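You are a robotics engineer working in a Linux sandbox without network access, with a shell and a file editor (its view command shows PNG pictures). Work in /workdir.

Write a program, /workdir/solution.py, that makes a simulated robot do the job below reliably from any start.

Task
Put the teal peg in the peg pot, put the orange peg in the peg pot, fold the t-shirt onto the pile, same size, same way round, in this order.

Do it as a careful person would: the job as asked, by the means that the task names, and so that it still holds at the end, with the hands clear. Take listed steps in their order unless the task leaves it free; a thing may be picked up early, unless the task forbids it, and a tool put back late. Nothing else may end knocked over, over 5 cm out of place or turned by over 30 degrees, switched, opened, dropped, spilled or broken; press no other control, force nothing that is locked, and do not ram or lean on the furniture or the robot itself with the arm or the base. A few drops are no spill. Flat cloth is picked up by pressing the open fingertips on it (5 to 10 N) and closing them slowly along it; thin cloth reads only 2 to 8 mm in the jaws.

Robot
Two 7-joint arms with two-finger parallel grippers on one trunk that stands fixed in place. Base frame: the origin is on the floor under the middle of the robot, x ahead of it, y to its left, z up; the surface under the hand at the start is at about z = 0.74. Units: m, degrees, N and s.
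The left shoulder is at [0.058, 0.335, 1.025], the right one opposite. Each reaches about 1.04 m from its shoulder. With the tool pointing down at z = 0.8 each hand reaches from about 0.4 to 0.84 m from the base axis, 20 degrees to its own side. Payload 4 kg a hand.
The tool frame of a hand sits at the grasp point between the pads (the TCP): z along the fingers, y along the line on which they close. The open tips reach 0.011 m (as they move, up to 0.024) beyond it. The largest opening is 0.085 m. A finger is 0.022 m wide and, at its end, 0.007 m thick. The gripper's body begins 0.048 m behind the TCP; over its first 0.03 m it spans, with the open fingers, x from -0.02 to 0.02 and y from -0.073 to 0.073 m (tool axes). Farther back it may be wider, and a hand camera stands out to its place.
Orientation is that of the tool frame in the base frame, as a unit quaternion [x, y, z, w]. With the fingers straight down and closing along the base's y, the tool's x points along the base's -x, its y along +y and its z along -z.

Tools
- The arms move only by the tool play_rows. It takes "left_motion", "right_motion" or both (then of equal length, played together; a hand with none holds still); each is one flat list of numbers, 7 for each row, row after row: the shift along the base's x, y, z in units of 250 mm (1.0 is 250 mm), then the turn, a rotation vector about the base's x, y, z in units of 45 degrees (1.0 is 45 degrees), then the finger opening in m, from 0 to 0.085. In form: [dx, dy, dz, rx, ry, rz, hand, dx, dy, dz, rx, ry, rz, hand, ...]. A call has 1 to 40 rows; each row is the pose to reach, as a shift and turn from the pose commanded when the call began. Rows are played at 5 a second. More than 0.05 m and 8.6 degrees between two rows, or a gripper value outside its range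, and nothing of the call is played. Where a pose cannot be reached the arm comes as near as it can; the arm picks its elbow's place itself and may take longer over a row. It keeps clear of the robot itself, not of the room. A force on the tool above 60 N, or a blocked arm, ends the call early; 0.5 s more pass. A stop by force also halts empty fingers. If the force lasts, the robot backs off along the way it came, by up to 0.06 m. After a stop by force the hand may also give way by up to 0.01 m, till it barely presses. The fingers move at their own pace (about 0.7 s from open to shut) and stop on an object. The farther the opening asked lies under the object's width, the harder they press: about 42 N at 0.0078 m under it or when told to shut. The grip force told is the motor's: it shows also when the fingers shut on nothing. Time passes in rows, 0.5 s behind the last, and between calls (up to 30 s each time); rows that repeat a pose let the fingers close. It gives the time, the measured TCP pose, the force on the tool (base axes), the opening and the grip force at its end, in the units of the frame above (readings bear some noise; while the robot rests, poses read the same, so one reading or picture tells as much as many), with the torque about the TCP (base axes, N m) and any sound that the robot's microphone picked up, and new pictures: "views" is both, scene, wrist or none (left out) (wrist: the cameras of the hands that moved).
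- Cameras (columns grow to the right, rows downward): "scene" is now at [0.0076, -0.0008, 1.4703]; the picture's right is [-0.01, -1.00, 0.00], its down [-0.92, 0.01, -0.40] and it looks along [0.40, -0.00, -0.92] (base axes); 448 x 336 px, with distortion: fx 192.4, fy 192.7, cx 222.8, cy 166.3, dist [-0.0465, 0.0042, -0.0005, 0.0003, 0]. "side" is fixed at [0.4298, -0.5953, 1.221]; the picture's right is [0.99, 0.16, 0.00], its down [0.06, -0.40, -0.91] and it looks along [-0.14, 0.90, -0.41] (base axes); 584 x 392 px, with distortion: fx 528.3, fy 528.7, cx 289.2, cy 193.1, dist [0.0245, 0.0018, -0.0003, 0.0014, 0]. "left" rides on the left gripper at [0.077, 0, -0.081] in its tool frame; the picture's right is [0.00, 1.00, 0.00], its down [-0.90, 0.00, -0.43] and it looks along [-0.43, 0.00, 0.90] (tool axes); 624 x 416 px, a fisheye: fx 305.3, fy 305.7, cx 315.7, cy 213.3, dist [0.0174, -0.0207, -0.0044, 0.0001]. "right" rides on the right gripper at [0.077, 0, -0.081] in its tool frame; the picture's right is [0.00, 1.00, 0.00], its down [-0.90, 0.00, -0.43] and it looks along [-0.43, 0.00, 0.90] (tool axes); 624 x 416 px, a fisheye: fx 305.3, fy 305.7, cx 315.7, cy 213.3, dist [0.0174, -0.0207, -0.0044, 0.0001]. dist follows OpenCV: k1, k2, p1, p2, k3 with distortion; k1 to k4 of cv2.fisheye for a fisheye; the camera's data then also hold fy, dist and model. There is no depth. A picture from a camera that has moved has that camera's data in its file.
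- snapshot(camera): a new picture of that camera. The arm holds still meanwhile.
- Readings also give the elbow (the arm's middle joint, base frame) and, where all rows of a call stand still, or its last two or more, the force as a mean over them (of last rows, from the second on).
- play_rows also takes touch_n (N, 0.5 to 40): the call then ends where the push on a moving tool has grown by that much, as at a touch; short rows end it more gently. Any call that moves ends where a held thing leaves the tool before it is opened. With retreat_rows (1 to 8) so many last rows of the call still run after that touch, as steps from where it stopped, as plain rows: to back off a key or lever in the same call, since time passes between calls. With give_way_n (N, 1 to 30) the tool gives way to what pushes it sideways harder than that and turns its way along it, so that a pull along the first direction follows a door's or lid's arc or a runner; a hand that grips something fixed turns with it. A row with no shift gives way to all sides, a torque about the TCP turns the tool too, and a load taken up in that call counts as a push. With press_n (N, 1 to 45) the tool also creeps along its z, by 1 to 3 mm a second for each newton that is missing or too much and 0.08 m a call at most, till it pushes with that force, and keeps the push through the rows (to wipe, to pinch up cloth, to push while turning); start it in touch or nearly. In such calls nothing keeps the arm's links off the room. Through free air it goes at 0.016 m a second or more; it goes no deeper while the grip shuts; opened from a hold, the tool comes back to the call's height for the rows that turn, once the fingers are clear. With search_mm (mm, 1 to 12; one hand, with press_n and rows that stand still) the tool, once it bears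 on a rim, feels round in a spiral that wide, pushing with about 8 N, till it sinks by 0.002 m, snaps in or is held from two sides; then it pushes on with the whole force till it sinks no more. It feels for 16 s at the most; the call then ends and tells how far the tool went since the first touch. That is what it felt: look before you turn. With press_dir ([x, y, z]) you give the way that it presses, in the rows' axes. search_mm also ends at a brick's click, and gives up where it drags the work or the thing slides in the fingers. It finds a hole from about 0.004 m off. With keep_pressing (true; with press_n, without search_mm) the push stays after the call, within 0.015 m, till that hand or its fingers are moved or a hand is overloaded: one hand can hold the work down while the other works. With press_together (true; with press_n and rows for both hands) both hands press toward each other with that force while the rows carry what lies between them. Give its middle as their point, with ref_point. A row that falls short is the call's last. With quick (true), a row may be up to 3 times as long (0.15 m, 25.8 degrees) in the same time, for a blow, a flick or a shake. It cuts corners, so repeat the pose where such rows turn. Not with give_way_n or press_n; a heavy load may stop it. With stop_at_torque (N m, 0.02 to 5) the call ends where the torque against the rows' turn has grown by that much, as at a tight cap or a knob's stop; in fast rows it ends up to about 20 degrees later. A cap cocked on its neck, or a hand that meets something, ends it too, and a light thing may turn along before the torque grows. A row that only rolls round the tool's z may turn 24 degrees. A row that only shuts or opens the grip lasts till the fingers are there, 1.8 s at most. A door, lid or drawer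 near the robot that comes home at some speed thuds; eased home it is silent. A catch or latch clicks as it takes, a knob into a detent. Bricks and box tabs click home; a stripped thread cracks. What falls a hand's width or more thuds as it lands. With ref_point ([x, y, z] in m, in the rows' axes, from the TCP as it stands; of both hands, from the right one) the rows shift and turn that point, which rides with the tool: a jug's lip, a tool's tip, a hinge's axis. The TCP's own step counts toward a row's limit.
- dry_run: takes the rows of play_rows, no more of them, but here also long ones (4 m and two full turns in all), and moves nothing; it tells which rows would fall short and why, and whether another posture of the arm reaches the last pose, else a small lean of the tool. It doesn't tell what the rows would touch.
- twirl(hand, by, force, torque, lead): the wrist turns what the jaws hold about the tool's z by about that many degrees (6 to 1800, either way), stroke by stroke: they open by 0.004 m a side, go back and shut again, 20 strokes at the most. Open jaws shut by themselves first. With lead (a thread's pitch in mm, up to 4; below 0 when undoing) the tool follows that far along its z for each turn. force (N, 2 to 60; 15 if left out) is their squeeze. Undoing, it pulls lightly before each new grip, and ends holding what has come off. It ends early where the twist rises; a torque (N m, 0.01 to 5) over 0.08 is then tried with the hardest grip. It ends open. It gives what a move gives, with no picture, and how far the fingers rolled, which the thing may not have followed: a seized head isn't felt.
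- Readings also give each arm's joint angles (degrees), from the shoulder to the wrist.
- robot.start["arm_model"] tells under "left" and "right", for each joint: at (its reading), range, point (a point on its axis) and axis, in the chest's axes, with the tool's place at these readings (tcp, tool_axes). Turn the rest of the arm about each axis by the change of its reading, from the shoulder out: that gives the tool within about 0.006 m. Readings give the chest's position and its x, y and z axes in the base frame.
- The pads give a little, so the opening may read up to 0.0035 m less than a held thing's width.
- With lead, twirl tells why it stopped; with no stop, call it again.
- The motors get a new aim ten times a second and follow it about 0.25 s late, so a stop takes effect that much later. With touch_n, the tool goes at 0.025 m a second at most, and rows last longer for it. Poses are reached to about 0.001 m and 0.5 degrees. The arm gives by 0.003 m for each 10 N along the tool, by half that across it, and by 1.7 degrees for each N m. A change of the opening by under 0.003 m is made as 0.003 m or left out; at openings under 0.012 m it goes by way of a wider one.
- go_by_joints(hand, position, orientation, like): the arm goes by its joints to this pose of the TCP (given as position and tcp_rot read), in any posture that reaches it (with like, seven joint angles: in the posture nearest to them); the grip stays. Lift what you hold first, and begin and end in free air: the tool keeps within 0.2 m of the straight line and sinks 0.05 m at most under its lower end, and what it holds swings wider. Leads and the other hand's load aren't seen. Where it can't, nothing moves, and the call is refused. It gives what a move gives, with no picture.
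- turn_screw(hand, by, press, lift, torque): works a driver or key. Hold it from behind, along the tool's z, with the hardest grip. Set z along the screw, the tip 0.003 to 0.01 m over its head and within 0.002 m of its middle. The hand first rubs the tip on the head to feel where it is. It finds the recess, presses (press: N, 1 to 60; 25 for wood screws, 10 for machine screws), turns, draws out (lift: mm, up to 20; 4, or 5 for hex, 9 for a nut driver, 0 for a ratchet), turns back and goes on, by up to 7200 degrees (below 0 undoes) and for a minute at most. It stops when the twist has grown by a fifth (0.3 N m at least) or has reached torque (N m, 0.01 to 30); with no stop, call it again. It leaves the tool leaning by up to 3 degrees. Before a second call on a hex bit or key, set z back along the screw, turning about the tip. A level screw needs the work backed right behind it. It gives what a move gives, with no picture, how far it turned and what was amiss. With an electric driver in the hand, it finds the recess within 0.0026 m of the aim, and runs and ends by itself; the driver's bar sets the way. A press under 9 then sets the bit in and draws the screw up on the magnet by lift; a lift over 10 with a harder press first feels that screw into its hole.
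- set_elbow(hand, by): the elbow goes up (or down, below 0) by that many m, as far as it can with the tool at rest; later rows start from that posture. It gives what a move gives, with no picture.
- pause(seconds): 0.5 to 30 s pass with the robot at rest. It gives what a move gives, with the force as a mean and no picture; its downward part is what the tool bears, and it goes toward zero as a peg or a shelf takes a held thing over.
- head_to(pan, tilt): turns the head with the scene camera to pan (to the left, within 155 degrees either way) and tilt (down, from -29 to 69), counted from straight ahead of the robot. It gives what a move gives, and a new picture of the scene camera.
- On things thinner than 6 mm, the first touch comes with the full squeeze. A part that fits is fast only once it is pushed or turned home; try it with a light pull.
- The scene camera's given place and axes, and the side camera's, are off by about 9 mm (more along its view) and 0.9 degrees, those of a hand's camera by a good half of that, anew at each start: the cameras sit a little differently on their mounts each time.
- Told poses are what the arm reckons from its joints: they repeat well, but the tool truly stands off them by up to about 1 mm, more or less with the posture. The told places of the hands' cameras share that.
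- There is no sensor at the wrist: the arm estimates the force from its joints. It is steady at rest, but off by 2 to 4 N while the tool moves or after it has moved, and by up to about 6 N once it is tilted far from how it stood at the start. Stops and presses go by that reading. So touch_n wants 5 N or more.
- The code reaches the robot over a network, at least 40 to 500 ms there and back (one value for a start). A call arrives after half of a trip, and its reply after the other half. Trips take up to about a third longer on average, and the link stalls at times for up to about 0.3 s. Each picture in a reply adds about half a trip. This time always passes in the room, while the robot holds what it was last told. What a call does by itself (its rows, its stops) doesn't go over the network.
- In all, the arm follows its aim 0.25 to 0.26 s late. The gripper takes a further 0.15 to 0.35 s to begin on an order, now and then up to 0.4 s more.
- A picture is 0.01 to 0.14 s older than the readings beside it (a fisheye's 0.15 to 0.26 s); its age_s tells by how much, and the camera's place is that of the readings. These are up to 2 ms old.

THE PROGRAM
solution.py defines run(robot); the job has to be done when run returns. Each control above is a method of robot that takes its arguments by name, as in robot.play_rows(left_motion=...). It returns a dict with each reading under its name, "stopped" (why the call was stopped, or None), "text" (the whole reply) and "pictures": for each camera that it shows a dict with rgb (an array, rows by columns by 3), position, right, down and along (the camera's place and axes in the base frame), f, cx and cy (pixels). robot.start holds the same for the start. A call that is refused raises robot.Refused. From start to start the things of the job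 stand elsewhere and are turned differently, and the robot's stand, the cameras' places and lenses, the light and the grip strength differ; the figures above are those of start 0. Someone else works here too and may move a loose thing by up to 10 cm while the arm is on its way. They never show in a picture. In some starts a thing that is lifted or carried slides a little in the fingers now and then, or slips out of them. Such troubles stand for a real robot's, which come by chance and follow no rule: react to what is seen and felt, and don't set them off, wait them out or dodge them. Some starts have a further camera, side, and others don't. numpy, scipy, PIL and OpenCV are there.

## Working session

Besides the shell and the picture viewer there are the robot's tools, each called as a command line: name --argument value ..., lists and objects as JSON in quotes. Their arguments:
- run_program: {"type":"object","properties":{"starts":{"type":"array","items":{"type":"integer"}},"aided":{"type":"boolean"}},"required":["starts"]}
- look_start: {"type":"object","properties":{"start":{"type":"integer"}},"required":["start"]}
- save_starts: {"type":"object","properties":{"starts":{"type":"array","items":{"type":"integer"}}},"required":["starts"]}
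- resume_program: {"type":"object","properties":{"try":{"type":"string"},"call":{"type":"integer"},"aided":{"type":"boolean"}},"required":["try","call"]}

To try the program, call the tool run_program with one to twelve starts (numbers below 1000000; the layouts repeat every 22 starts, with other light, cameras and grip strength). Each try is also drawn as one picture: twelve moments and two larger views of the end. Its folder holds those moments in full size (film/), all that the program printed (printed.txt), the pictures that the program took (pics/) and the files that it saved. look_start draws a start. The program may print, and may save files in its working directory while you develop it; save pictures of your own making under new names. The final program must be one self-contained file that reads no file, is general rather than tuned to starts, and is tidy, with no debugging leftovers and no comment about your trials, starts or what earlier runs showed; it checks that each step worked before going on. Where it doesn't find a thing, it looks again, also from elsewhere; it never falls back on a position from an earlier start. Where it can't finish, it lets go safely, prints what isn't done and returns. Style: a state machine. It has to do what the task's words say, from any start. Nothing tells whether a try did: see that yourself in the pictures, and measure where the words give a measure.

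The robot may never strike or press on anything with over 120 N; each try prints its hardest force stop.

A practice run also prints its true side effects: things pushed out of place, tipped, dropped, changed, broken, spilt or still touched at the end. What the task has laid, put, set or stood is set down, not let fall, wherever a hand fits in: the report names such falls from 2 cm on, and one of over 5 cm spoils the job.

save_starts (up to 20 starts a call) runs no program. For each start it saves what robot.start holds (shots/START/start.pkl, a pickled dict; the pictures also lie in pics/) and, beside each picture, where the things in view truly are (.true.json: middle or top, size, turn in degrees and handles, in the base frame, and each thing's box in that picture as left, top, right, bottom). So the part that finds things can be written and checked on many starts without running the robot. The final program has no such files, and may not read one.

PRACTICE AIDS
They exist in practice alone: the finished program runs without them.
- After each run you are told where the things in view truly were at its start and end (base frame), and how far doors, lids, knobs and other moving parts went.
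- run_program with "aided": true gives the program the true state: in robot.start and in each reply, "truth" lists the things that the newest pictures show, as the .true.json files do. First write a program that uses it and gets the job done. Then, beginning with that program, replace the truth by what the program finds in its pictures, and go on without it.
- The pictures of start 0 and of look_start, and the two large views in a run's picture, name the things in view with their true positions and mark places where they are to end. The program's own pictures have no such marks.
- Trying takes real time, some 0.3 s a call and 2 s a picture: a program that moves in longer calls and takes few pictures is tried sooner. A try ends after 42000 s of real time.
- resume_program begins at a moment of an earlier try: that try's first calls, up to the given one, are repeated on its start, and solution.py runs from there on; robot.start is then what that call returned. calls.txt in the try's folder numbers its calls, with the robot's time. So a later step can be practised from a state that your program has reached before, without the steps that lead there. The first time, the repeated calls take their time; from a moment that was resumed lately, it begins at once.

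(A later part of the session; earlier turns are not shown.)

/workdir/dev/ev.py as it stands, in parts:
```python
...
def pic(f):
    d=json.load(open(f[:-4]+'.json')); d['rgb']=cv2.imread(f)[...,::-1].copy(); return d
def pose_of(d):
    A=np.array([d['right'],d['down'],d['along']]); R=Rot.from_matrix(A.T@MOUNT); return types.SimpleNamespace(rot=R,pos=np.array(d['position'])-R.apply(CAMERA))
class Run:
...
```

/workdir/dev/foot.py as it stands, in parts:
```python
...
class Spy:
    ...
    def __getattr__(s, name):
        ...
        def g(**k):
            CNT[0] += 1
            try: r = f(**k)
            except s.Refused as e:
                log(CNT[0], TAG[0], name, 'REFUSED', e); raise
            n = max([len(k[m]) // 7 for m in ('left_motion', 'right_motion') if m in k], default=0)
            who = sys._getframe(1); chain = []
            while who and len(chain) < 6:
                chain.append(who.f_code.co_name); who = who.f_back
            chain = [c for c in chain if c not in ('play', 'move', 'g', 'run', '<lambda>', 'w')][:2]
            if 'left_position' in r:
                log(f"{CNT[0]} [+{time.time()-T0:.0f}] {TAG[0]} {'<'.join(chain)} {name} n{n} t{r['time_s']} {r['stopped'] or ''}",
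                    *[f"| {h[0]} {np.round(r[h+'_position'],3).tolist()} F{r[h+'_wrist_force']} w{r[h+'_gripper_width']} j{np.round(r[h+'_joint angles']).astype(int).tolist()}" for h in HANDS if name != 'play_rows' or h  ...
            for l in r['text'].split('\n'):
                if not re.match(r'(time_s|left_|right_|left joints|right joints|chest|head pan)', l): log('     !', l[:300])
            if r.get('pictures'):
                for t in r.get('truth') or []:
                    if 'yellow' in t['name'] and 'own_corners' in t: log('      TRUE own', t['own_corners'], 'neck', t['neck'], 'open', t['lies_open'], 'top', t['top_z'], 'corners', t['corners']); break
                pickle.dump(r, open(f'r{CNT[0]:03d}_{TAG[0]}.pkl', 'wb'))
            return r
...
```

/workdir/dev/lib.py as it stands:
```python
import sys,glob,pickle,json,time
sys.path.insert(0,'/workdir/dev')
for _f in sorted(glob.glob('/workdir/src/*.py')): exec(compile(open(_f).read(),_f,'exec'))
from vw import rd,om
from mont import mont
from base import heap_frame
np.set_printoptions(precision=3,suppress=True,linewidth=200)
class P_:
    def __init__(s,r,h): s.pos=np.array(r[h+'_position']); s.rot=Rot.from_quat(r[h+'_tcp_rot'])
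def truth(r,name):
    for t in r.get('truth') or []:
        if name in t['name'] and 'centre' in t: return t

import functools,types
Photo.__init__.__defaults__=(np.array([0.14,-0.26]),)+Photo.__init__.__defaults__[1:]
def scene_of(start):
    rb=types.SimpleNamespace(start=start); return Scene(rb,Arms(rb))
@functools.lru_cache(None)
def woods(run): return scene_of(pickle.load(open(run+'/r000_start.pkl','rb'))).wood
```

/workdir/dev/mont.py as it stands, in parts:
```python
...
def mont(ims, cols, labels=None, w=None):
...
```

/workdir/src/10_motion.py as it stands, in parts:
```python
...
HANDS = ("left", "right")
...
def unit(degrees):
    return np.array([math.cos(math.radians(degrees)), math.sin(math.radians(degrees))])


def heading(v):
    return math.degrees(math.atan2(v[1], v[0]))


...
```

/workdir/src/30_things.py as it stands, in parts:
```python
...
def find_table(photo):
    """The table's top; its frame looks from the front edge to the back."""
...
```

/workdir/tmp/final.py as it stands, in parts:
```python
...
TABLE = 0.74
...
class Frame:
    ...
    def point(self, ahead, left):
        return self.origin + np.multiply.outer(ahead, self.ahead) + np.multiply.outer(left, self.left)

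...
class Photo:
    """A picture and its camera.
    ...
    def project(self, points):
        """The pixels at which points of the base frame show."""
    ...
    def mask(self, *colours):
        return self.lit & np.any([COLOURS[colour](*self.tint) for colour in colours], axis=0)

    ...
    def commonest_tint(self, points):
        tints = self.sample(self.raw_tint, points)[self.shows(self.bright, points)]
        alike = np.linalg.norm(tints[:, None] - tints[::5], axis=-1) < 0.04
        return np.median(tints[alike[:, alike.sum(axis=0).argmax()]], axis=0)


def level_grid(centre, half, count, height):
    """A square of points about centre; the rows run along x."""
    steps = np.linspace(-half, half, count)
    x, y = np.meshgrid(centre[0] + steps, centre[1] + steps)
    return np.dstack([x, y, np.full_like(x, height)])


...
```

View /workdir/tmp/a.png

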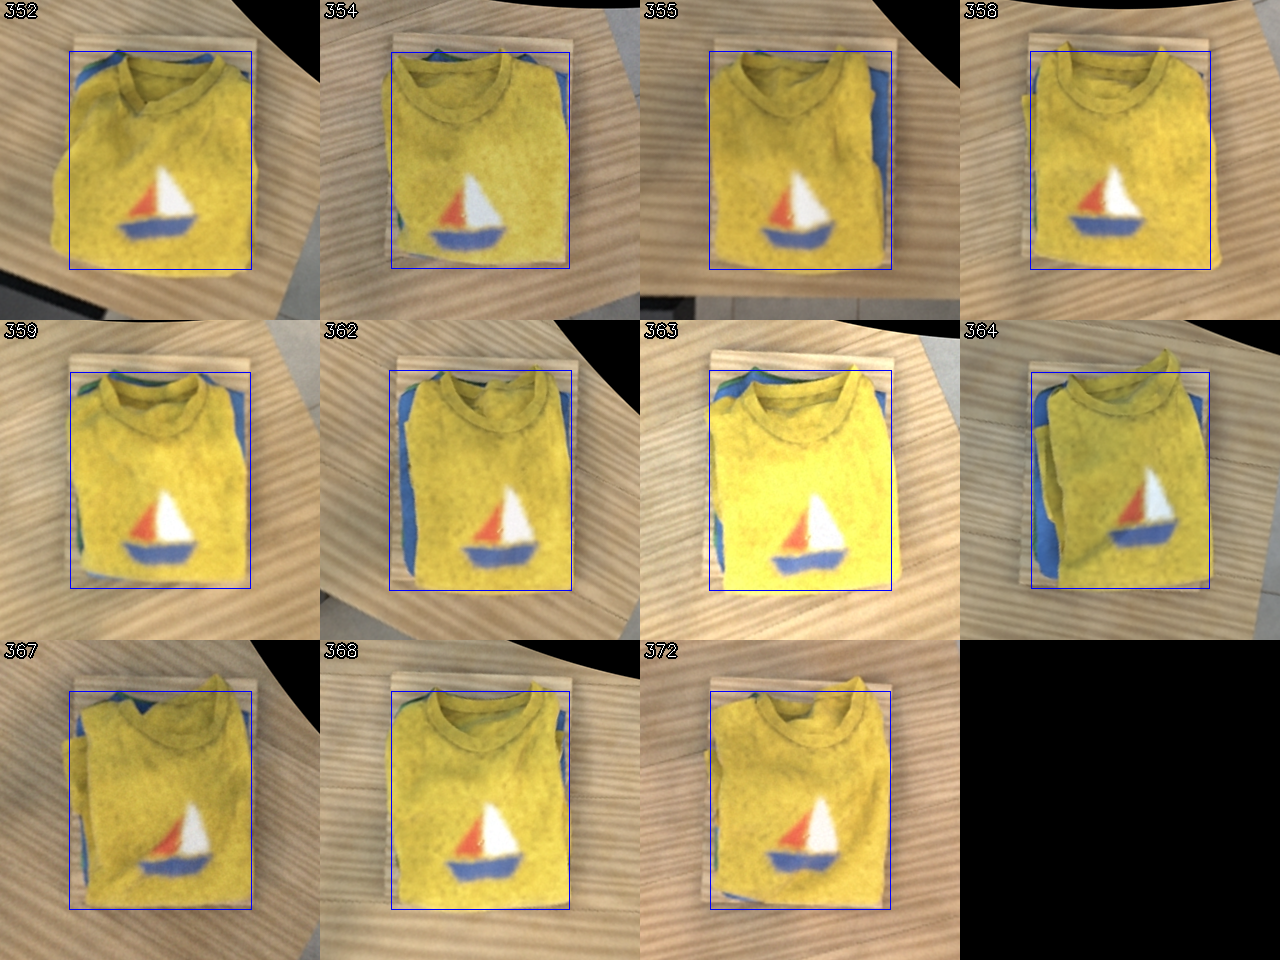

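```bash
cd /workdir; python dev/ev.py 023 "[373]" 4 all; sed -n "/== spread_by_cuffs/,\$p" runs/023_start373/log.txt | sed -E 's/ j\[[^]]*\]//g; s/\[\+[0-9]+\] //; s/play_rows //' | cut -c1-210 | head -75
```

```text
== spread_by_cuffs
    lane {'origin': [0.3166, 0.1008], 'angle': 44.7}
48 spread_by_cuffs rest<make_way_for n20 t134.4  | r [0.351, -0.518, 1.059] F[0.1, 0.1, -0.1] w0.0853
49 spread_by_cuffs look<close_in n11 t137.6  | l [0.62, 0.251, 1.016] F[-0.6, 0.6, 0.0] w0.0853
      TRUE own [[0.603, 0.224, 0.743], [0.644, 0.222, 0.741], [0.701, 0.167, 0.741], [0.618, 0.334, 0.741]] neck [0.7, 0.253, 0.746] open 0.2 top 0.858 corners [[0.565, 0.2, 0.742], [0.714, 0.139, 0.751], [0.74
50 spread_by_cuffs pinch<pinch n22 t144.0  | l [0.598, 0.325, 0.792] F[-0.3, 1.7, 1.7] w0.0393 | r [0.703, 0.168, 0.796] F[-0.2, -0.7, -0.1] w0.0399
51 spread_by_cuffs pinch<pinch n2 t146.0  | l [0.599, 0.325, 0.765] F[-2.5, 1.8, 8.0] w0.0397 | r [0.703, 0.168, 0.766] F[0.2, 0.1, 2.2] w0.0403
52 spread_by_cuffs pinch<pinch n2 t149.0  | l [0.6, 0.325, 0.767] F[-0.5, -0.9, 8.9] w0.004 | r [0.703, 0.169, 0.767] F[1.2, 0.2, 4.7] w0.004
    PINCH {'tag': 'spread_by_cuffs', 'call': 50, 'hands': {'left': ([0.599, 0.3256, 0.7389], 307.1, 0.04, 0.004), 'right': ([0.7175, 0.1647, 0.746], 166.7, 0.04, 0.004)}}
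53 spread_by_cuffs carry<carry n15 t152.8  | l [0.153, 0.237, 1.109] F[1.1, -0.2, 1.5] w0.004 | r [0.451, -0.064, 1.108] F[-0.9, 0.8, -0.9] w0.004
54 spread_by_cuffs carry<carry n13 t157.0  | l [0.366, 0.42, 0.776] F[-2.3, 1.7, 0.9] w0.004 | r [0.634, 0.146, 0.776] F[-0.7, -0.2, -0.5] w0.004
55 spread_by_cuffs let_go<lay_by_cuffs n1 t158.4  | l [0.366, 0.42, 0.776] F[-2.3, 1.6, 0.8] w0.03 | r [0.634, 0.145, 0.776] F[-0.7, -0.3, -0.3] w0.03
56 spread_by_cuffs let_go<lay_by_cuffs n3 t159.9  | l [0.366, 0.42, 0.875] F[-0.4, 0.9, 0.7] w0.03 | r [0.632, 0.144, 0.875] F[0.6, -0.8, -0.7] w0.03
57 spread_by_cuffs look<spread n6 t162.0  | l [0.326, 0.28, 1.016] F[0.2, 2.8, 0.8] w0.0853 | r [0.498, 0.109, 1.018] F[-0.3, -1.4, 0.8] w0.0853
      TRUE own [[0.386, 0.203, 0.646], [0.511, 0.039, 0.742], [0.622, 0.146, 0.763], [0.375, 0.419, 0.731]] neck [0.537, 0.303, 0.742] open 0.52 top 0.79 corners [[0.365, 0.134, 0.728], [0.518, 0.028, 0.748], [
    spread {'origin': [0.3559, 0.1396], 'angle': 44.7} len 0.273 area 0.0786
== turn_over
    lane {'origin': [0.3097, 0.122], 'angle': 44.7}
58 turn_over pinch<pinch n24 t169.7  | l [0.349, 0.269, 0.792] F[-1.3, 1.2, 1.0] w0.0292 | r [0.519, 0.031, 0.792] F[-0.1, -1.6, -1.1] w0.0296
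59 turn_over pinch<pinch n2 t170.9  | l [0.348, 0.27, 0.762] F[-1.3, 0.9, 2.1] w0.0292 | r [0.52, 0.031, 0.766] F[-0.7, -0.9, 5.6] w0.0296
60 turn_over pinch<pinch n2 t176.9  | l [0.349, 0.27, 0.76] F[-0.1, 0.5, 1.9] w0.0 | r [0.52, 0.032, 0.767] F[0.8, 0.6, 5.1] w0.0036
61 turn_over pinch<pinch n2 t178.7  | l [0.353, 0.273, 0.777] F[-0.4, -0.1, -0.4] w0.0349
62 turn_over pinch<pinch n2 t179.9  | l [0.353, 0.273, 0.762] F[-0.9, 0.5, 1.8] w0.0349
63 turn_over pinch<pinch n2 t181.7  | l [0.353, 0.273, 0.76] F[-1.0, 0.5, 2.3] w0.0
64 turn_over pinch<pinch n2 t183.4  | l [0.357, 0.276, 0.777] F[0.3, 0.3, -0.8] w0.0399
65 turn_over pinch<pinch n2 t184.8  | l [0.357, 0.276, 0.764] F[-2.1, 1.8, 9.3] w0.0403
66 turn_over pinch<pinch n2 t186.7  | l [0.356, 0.276, 0.762] F[-0.7, 1.4, 2.0] w0.0
67 turn_over pinch<pinch n2 t188.5  | l [0.36, 0.28, 0.777] F[-1.0, 0.7, 0.1] w0.0451
68 turn_over let_go<pinch n1 t190.5  | l [0.36, 0.279, 0.777] F[-1.0, 0.5, 0.2] w0.0304 | r [0.52, 0.032, 0.767] F[0.5, -1.2, 0.6] w0.0296
69 turn_over let_go<pinch n3 t192.0  | l [0.361, 0.279, 0.878] F[0.2, 0.4, 0.3] w0.0304 | r [0.518, 0.03, 0.862] F[-0.4, -0.4, -1.5] w0.03
== RECOVER ['    c = CNT[0] + 1; ok = _pinch(self, grips, *a, **k)', '                         ~~~~~~^^^^^^^^^^^^^^^^^^^^^^', '  File "solution.py", line 1033, in pinch', '    raise Slipped']
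70 turn_over look<spread n26 t198.0  | l [0.368, 0.321, 1.017] F[-1.0, -0.1, -0.5] w0.0853 | r [0.524, 0.136, 1.016] F[-0.1, -0.6, -0.1] w0.0832
      TRUE own [[0.388, 0.189, 0.637], [0.512, 0.037, 0.743], [0.618, 0.144, 0.762], [0.376, 0.424, 0.729]] neck [0.537, 0.304, 0.742] open 0.53 top 0.785 corners [[0.366, 0.118, 0.733], [0.519, 0.023, 0.746], 
    spread {'origin': [0.3502, 0.1339], 'angle': 44.7} len 0.278 area 0.0785
== turn_over
    lane {'origin': [0.3097, 0.122], 'angle': 44.7}
71 turn_over pinch<pinch n23 t205.4  | l [0.379, 0.126, 0.792] F[1.1, 0.8, 2.3] w0.0296 | r [0.532, 0.032, 0.792] F[0.9, -0.7, 0.6] w0.03
72 turn_over pinch<pinch n2 t206.7  | l [0.38, 0.126, 0.766] F[-1.3, 0.6, 10.9] w0.03 | r [0.533, 0.032, 0.765] F[0.2, -1.6, 4.2] w0.03
73 turn_over pinch<pinch n2 t209.3  | l [0.38, 0.126, 0.766] F[-0.4, 1.3, 10.7] w0.0036 | r [0.534, 0.034, 0.766] F[2.0, -0.5, 6.3] w0.0032
    PINCH {'tag': 'turn_over', 'call': 71, 'hands': {'left': ([0.3799, 0.1264, 0.7385], 145.4, 0.03, 0.0036), 'right': ([0.5322, 0.0318, 0.7385], 145.4, 0.03, 0.0032)}}
74 turn_over carry<carry n14 t213.7  | l [0.221, 0.169, 1.201] F[1.2, 1.1, 0.1] w0.0036 | r [0.354, 0.032, 1.202] F[-1.8, 0.3, -1.5] w0.0032
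75 turn_over carry<carry n16 t218.0  | l [0.538, 0.479, 0.773] F[-1.6, -0.7, 5.5] w0.0036 | r [0.66, 0.335, 0.767] F[0.6, -0.9, 0.4] w0.0027
76 turn_over release<lay_by_hem n6 t220.4  | l [0.558, 0.5, 0.821] F[-0.3, 0.1, -1.2] w0.0296 | r [0.68, 0.354, 0.824] F[0.4, -0.7, -1.6] w0.03
77 turn_over look<spread n26 t227.2  | l [0.379, 0.36, 1.017] F[1.6, 1.4, 0.0] w0.0832 | r [0.523, 0.161, 1.014] F[-0.1, 0.8, -0.8] w0.0832
      TRUE own [[0.452, 0.428, 0.746], [0.672, 0.396, 0.75], [0.527, 0.12, 0.749], [0.363, 0.384, 0.548]] neck [0.373, 0.163, 0.671] open 0.64 top 0.77 corners [[0.37, 0.13, 0.703], [0.534, 0.109, 0.759], [0.68
    spread {'origin': [0.3466, 0.1585], 'angle': 44.7} len 0.424 area 0.0963
== spread_by_cuffs
    lane {'origin': [0.3166, 0.1008], 'angle': 44.7}
78 spread_by_cuffs rest<make_way_for n17 t233.6  | r [0.351, -0.52, 1.06] F[0.8, -2.4, -0.9] w0.0832
79 spread_by_cuffs look<close_in n19 t238.2  | l [0.48, 0.329, 1.017] F[-2.0, 1.6, 0.4] w0.0832
      TRUE own [[0.452, 0.428, 0.746], [0.672, 0.396, 0.75], [0.527, 0.12, 0.749], [0.363, 0.384, 0.548]] neck [0.373, 0.163, 0.671] open 0.64 top 0.77 corners [[0.37, 0.13, 0.703], [0.534, 0.109, 0.759], [0.68
80 spread_by_cuffs look<close_in n6 t240.5  | l [0.504, 0.328, 1.154] F[-1.7, 0.7, 1.4] w0.0832
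      TRUE own [[0.452, 0.428, 0.746], [0.672, 0.396, 0.75], [0.527, 0.12, 0.749], [0.363, 0.384, 0.548]] neck [0.373, 0.163, 0.671] open 0.64 top 0.77 corners [[0.37, 0.13, 0.703], [0.534, 0.109, 0.759], [0.68
81 spread_by_cuffs look<close_in n6 t242.7  | l [0.486, 0.329, 1.016] F[-1.5, -0.3, 1.5] w0.0832
      TRUE own [[0.452, 0.428, 0.746], [0.672, 0.396, 0.75], [0.527, 0.12, 0.749], [0.363, 0.384, 0.548]] neck [0.373, 0.163, 0.671] open 0.64 top 0.77 corners [[0.37, 0.13, 0.703], [0.534, 0.109, 0.759], [0.68
82 spread_by_cuffs look<close_in n6 t245.0  | l [0.51, 0.329, 1.154] F[-0.9, 0.9, -0.1] w0.0832
      TRUE own [[0.452, 0.428, 0.746], [0.672, 0.396, 0.75], [0.527, 0.12, 0.749], [0.363, 0.384, 0.548]] neck [0.373, 0.163, 0.671] open 0.64 top 0.77 corners [[0.37, 0.13, 0.703], [0.534, 0.109, 0.759], [0.68
83 spread_by_cuffs pinch<pinch n20 t250.9  | l [0.413, 0.496, 0.792] F[-0.8, 0.8, 1.8] w0.0399 | r [0.532, 0.129, 0.793] F[-0.8, -1.0, 0.1] w0.0397
84 spread_by_cuffs pinch<pinch n2 t252.1  | l [0.414, 0.496, 0.766] F[-0.8, -0.2, 10.4] w0.0407 | r [0.532, 0.129, 0.765] F[0.0, -0.4, 3.0] w0.0399
85 spread_by_cuffs pinch<pinch n2 t258.1  | l [0.415, 0.497, 0.768] F[1.9, 0.7, 10.6] w0.0061 | r [0.532, 0.13, 0.766] F[0.3, 0.6, 5.5] w0.0036
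    PINCH {'tag': 'spread_by_cuffs', 'call': 83, 'hands': {'left': ([0.413, 0.4965, 0.7389], 270.1, 0.04, 0.0061), 'right': ([0.5315, 0.1287, 0.7389], 155.3, 0.04, 0.0036)}}
86 spread_by_cuffs carry<carry n14 t262.2  | l [0.153, 0.238, 1.109] F[1.0, 0.3, -0.6] w0.0048 | r [0.452, -0.064, 1.11] F[-1.4, 0.4, -0.8] w0.0036
87 spread_by_cuffs carry<carry n13 t265.8  | l [0.366, 0.42, 0.776] F[-0.6, 2.0, 2.0] w0.0048 | r [0.634, 0.145, 0.776] F[-1.0, -0.3, -0.5] w0.0036
88 spread_by_cuffs let_go<lay_by_cuffs n1 t267.4  | l [0.366, 0.42, 0.775] F[-0.6, 1.1, 2.0] w0.0296 | r [0.634, 0.145, 0.776] F[-1.0, -0.5, -0.8] w0.0296
89 spread_by_cuffs let_go<lay_by_cuffs n3 t268.9  | l [0.367, 0.42, 0.875] F[-1.4, 2.5, 0.3] w0.0296 | r [0.633, 0.144, 0.875] F[-0.8, -2.0, -0.9] w0.0296
90 spread_by_cuffs look<spread n6 t271.0  | l [0.326, 0.28, 1.016] F[0.7, 2.3, 0.6] w0.0853 | r [0.498, 0.11, 1.018] F[-0.7, -1.8, -0.4] w0.0853
      TRUE own [[0.436, 0.403, 0.776], [0.415, 0.225, 0.748], [0.637, 0.139, 0.753], [0.368, 0.305, 0.633]] neck [0.457, 0.141, 0.745] open 0.39 top 0.783 corners [[0.346, 0.423, 0.765], [0.505, 0.123, 0.742], 
    spread {'origin': [0.3882, 0.1715], 'angle': 44.7} len 0.226 area 0.0591
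== turn_over
    lane {'origin': [0.3097, 0.122], 'angle': 44.7}
91 turn_over pinch<pinch n24 t278.6  | l [0.343, 0.332, 0.792] F[-0.1, 2.2, 2.2] w0.0292 | r [0.507, 0.133, 0.793] F[-0.7, -0.1, 0.8] w0.03
92 turn_over pinch<pinch n2 t279.8  | l [0.343, 0.332, 0.762] F[-1.4, 0.6, 2.2] w0.0292 | r [0.508, 0.135, 0.765] F[-2.7, -0.9, 4.6] w0.03
93 turn_over pinch<pinch n2 t285.9  | l [0.343, 0.332, 0.76] F[-0.7, 0.6, 0.9] w0.0 | r [0.509, 0.135, 0.766] F[-1.0, -0.3, 5.4] w0.0036
94 turn_over pinch<pinch n2 t287.6  | l [0.346, 0.335, 0.777] F[-1.1, 1.6, -0.2] w0.0349
95 turn_over pinch<pinch n2 t288.8  | l [0.347, 0.335, 0.761] F[0.5, 0.9, 2.2] w0.0349
```

View /workdir/tmp/a.png

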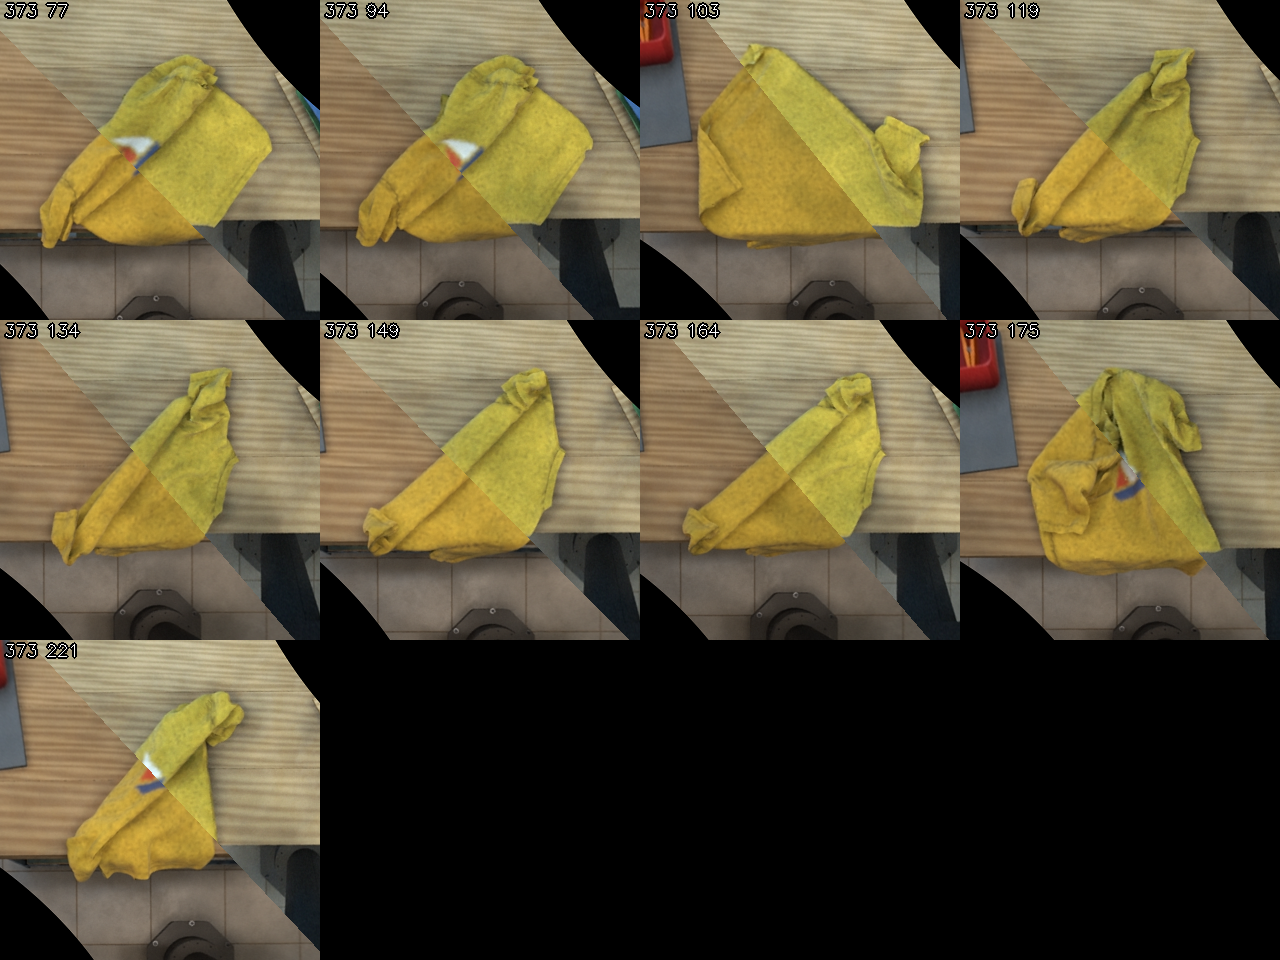

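```bash
cd /workdir; sed -n "1,/== spread_by_cuffs/p" runs/023_start373/log.txt | grep -v TRUE | sed -E 's/ j\[[^]]*\]//g; s/\[\+[0-9]+\] //; s/play_rows //' | cut -c1-150; cat > dev/tables.py <<'EOF'
# table detection on the head pictures of runs
import sys,os; sys.path.insert(0,'/workdir/dev')
from ev import *
def head_photos(b,n):
    R=Run.__new__(Run); d=f'/workdir/runs/{b}_start{n}/pics/'
    u=np.mean([pose_of(pic(d+f'000_{h}.png')).pos for h in HANDS],0)[:2]; g=level_grid(u+.15*unit(heading(u)),.28,45,TABLE)
    fs=sorted(glob.glob(d+'*_scene.png')); w=Photo(pic(fs[0])).commonest_tint(g)
    return [(os.path.basename(f)[:3],Photo(pic(f),w)) for f in fs]
def draw(ph,t):
    im=np.ascontiguousarray(ph.data['rgb'][...,::-1]).copy(); m=ph.mask('wood'); im[m]=(im[m]*.6+np.array([0,100,0])).astype(np.uint8)
    if t:
        c=np.array([[-1,-1],[-1,1],[1,1],[1,-1],[-1,-1]])*[t.length/2,t.width/2]; q=np.concatenate([np.linspace(a,b,20) for a,b in zip(c,c[1:])])
        px=ph.project(np.c_[t.frame.point(q[:,0],q[:,1]),np.full(len(q),TABLE)]).astype(np.int32); cv2.polylines(im,[px],False,(255,0,0),1); cv2.polylines(im,[px[:20]],False,(0,0,255),2)
    return im
if __name__=='__main__':
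    ims=[];lab=[]
    for b,n in eval(sys.argv[1]):
        for k,ph in head_photos(b,n):
            t=find_table(ph); ims.append(draw(ph,t)); lab.append(f'{n} {k} '+(f'{t.frame.angle:.0f} {t.length:.2f} {t.width:.2f}' if t else '-'))
    cv2.imwrite('/workdir/tmp/a.png',mont(ims,3,lab))
EOF
python dev/tables.py "[('023',373),('022',351)]"
```

```text
{}
== survey
1 survey unwind<rest go_by_joints n0 t7.6  | l [0.35, 0.52, 1.06] F[0.0, 0.1, 0.7] w0.0853 | r [0.374, 0.036, 1.068] F[0.4, -0.6, -0.5] w0.0853
2 survey unwind<rest go_by_joints n0 t15.1  | l [0.35, 0.52, 1.06] F[-1.1, -0.2, 0.0] w0.0853 | r [0.35, -0.52, 1.06] F[0.8, 0.2, 1.4] w0.0853
3 survey rest<overview n2 t16.4  | l [0.35, 0.521, 1.059] F[-1.3, -0.6, 1.9] w0.0853 | r [0.349, -0.52, 1.06] F[0.0, 0.5, 0.5] w0.0853
4 survey head_photo<overview head_to n0 t18.1  | l [0.35, 0.521, 1.059] F[-1.3, -0.4, 2.0] w0.0853 | r [0.35, -0.52, 1.06] F[-0.1, 0.6, 0.6] w0.0853
5 survey rest<overview n2 t19.5  | l [0.35, 0.521, 1.059] F[-1.3, -0.5, 1.9] w0.0853 | r [0.35, -0.52, 1.06] F[-0.2, 0.5, 0.7] w0.0853
6 survey head_photo<overview head_to n0 t21.1  | l [0.35, 0.521, 1.059] F[-1.4, -0.5, 2.0] w0.0853 | r [0.35, -0.52, 1.06] F[-0.3, 0.4, 0.6] w0.0853
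7 survey rest<overview n2 t22.5  | l [0.35, 0.521, 1.059] F[-1.4, -0.4, 2.0] w0.0853 | r [0.35, -0.52, 1.06] F[0.1, 0.5, 0.9] w0.0853
8 survey head_photo<overview head_to n0 t23.9  | l [0.35, 0.521, 1.059] F[-1.3, -0.5, 2.0] w0.0853 | r [0.35, -0.52, 1.06] F[-0.4, 0.5, 0.6] w0.0853
9 survey look<close_in n12 t27.5  | r [0.548, -0.137, 1.064] F[0.1, -0.5, -0.9] w0.0853
    search pile {'origin': [0.5638, -0.1364], 'angle': 29.5} 0.219 0.182
10 survey look<close_in n5 t29.8  | r [0.532, -0.144, 0.96] F[-0.6, -2.2, 0.9] w0.0853
11 survey look<close_in n6 t32.3  | r [0.554, -0.135, 1.099] F[-0.6, -1.3, -0.2] w0.0853
12 survey rest<make_way_for n11 t36.0  | r [0.349, -0.52, 1.06] F[-0.3, 0.2, -0.9] w0.0853
13 survey look<close_in n11 t39.1  | l [0.603, 0.254, 0.96] F[0.0, 0.1, 0.4] w0.0853
14 survey look<close_in n6 t41.6  | l [0.617, 0.253, 1.099] F[-1.1, -0.7, 0.1] w0.0853
15 survey look<close_in n10 t45.2  | l [0.673, 0.579, 0.959] F[0.1, 1.2, 0.2] w0.0853
    search pot {'origin': [0.7128, 0.6108], 'angle': 97.6} 0.12 0.101
== put_teal_peg
16 put_teal_peg look<close_in n4 t47.4  | l [0.68, 0.597, 0.908] F[-0.3, 0.2, 0.8] w0.0853
17 put_teal_peg look<close_in n5 t49.4  | l [0.665, 0.591, 1.042] F[-0.8, 0.8, 0.9] w0.0853
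18 put_teal_peg look<close_in n19 t54.5  | l [0.536, -0.108, 0.908] F[-0.1, 0.4, 0.6] w0.0853
19 put_teal_peg look<close_in n5 t56.7  | l [0.531, -0.104, 1.044] F[-1.1, 0.1, 0.3] w0.0853
20 put_teal_peg look<close_in n11 t60.0  | l [0.6, 0.256, 0.908] F[-0.5, -0.2, 0.3] w0.0853
21 put_teal_peg look<close_in n5 t62.2  | l [0.624, 0.252, 1.046] F[-0.8, 1.8, 0.5] w0.0853
22 put_teal_peg look<close_in n8 t65.0  | l [0.484, 0.429, 0.908] F[-0.3, 1.2, 0.2] w0.0853
    search teal {'origin': [0.5202, 0.4369], 'angle': -59.8} 0.075 0.022
23 put_teal_peg take_peg<put_peg n16 t69.2  | l [0.52, 0.437, 0.8] F[-1.4, 0.3, 1.9] w0.0359
24 put_teal_peg take_peg<put_peg n4 t71.2  | l [0.521, 0.437, 0.77] F[-1.2, 0.4, 3.4] w0.0359
25 put_teal_peg take_peg<put_peg n1 t72.7  | l [0.521, 0.437, 0.77] F[-1.2, 0.5, 3.6] w0.0189
26 put_teal_peg take_peg<put_peg n3 t74.3  | l [0.52, 0.438, 0.872] F[0.2, 0.9, -0.9] w0.0189
27 put_teal_peg set_peg<put_peg n16 t78.3  | l [0.71, 0.63, 0.829] F[-1.1, 0.2, 1.7] w0.0189
28 put_teal_peg set_peg<put_peg n6 t81.5 stopped in row 6 (left hand): the force on the tool changed by as much as was asked; the commanded pose now l
     ! stopped in row 6 (left hand): the force on the tool changed by as much as was asked; the commanded pose now lies on the row's line, as far alon
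29 put_teal_peg let_go<set_peg n1 t82.9  | l [0.709, 0.63, 0.781] F[0.3, 0.8, 1.4] w0.0275
30 put_teal_peg let_go<set_peg n3 t84.3  | l [0.708, 0.63, 0.88] F[-0.6, 1.4, 0.3] w0.0275
31 put_teal_peg look<close_in n5 t86.2  | l [0.677, 0.595, 0.96] F[-0.1, 1.5, 2.0] w0.0853
    search pot {'origin': [0.7126, 0.6119], 'angle': 97.5} 0.12 0.1
== put_orange_peg
32 put_orange_peg look<close_in n10 t89.2  | l [0.691, 0.252, 0.908] F[-0.8, 1.1, 0.2] w0.0853
33 put_orange_peg look<close_in n5 t91.2  | l [0.695, 0.252, 1.045] F[-1.9, 0.2, 1.0] w0.0853
34 put_orange_peg look<close_in n9 t94.1  | l [0.589, 0.508, 0.908] F[0.5, 0.3, 1.0] w0.0853
    search orange {'origin': [0.6235, 0.5199], 'angle': -44.5} 0.076 0.024
35 put_orange_peg take_peg<put_peg n10 t97.1  | l [0.623, 0.519, 0.801] F[-0.2, 1.0, 0.3] w0.0363
36 put_orange_peg take_peg<put_peg n4 t99.2  | l [0.623, 0.519, 0.771] F[-0.7, 2.3, 2.1] w0.0363
37 put_orange_peg take_peg<put_peg n1 t100.6  | l [0.622, 0.519, 0.77] F[0.6, 1.5, 2.3] w0.0189
38 put_orange_peg take_peg<put_peg n3 t102.8  | l [0.622, 0.52, 0.87] F[-0.3, 1.2, 1.7] w0.0189
39 put_orange_peg set_peg<put_peg n8 t106.0  | l [0.714, 0.591, 0.826] F[0.5, 0.8, 0.9] w0.0189
40 put_orange_peg set_peg<put_peg n6 t109.2 stopped in row 6 (left hand): the force on the tool changed by as much as was asked; the commanded pose no
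     ! stopped in row 6 (left hand): the force on the tool changed by as much as was asked; the commanded pose now lies on the row's line, as far alon
41 put_orange_peg let_go<set_peg n1 t110.7  | l [0.714, 0.591, 0.778] F[-0.1, -0.2, 1.2] w0.0275
42 put_orange_peg let_go<set_peg n3 t112.1  | l [0.713, 0.591, 0.878] F[-0.6, 1.1, 0.3] w0.0275
43 put_orange_peg look<close_in n5 t114.7  | l [0.677, 0.597, 0.959] F[-0.3, -0.2, 0.6] w0.0853
    search pot {'origin': [0.7132, 0.6124], 'angle': 97.6} 0.12 0.1
44 put_orange_peg rest<make_way_for n9 t117.7  | l [0.349, 0.52, 1.059] F[0.8, 1.2, 1.7] w0.0853
45 put_orange_peg look<close_in n12 t121.0  | r [0.548, -0.137, 1.019] F[0.3, -1.1, 0.6] w0.0853
46 put_orange_peg look<close_in n14 t125.4  | r [0.274, 0.29, 1.017] F[1.0, -0.4, 0.8] w0.0853
47 put_orange_peg look<close_in n10 t127.7  | r [0.192, 0.293, 1.019] F[0.2, -0.1, 0.1] w0.0853
     ! right hand out of reach, approached as far as the arm can: row 4 (row 4: the arm would meet the other arm; short by 0.039 m and 4.0 degrees)
== spread_by_cuffs
```

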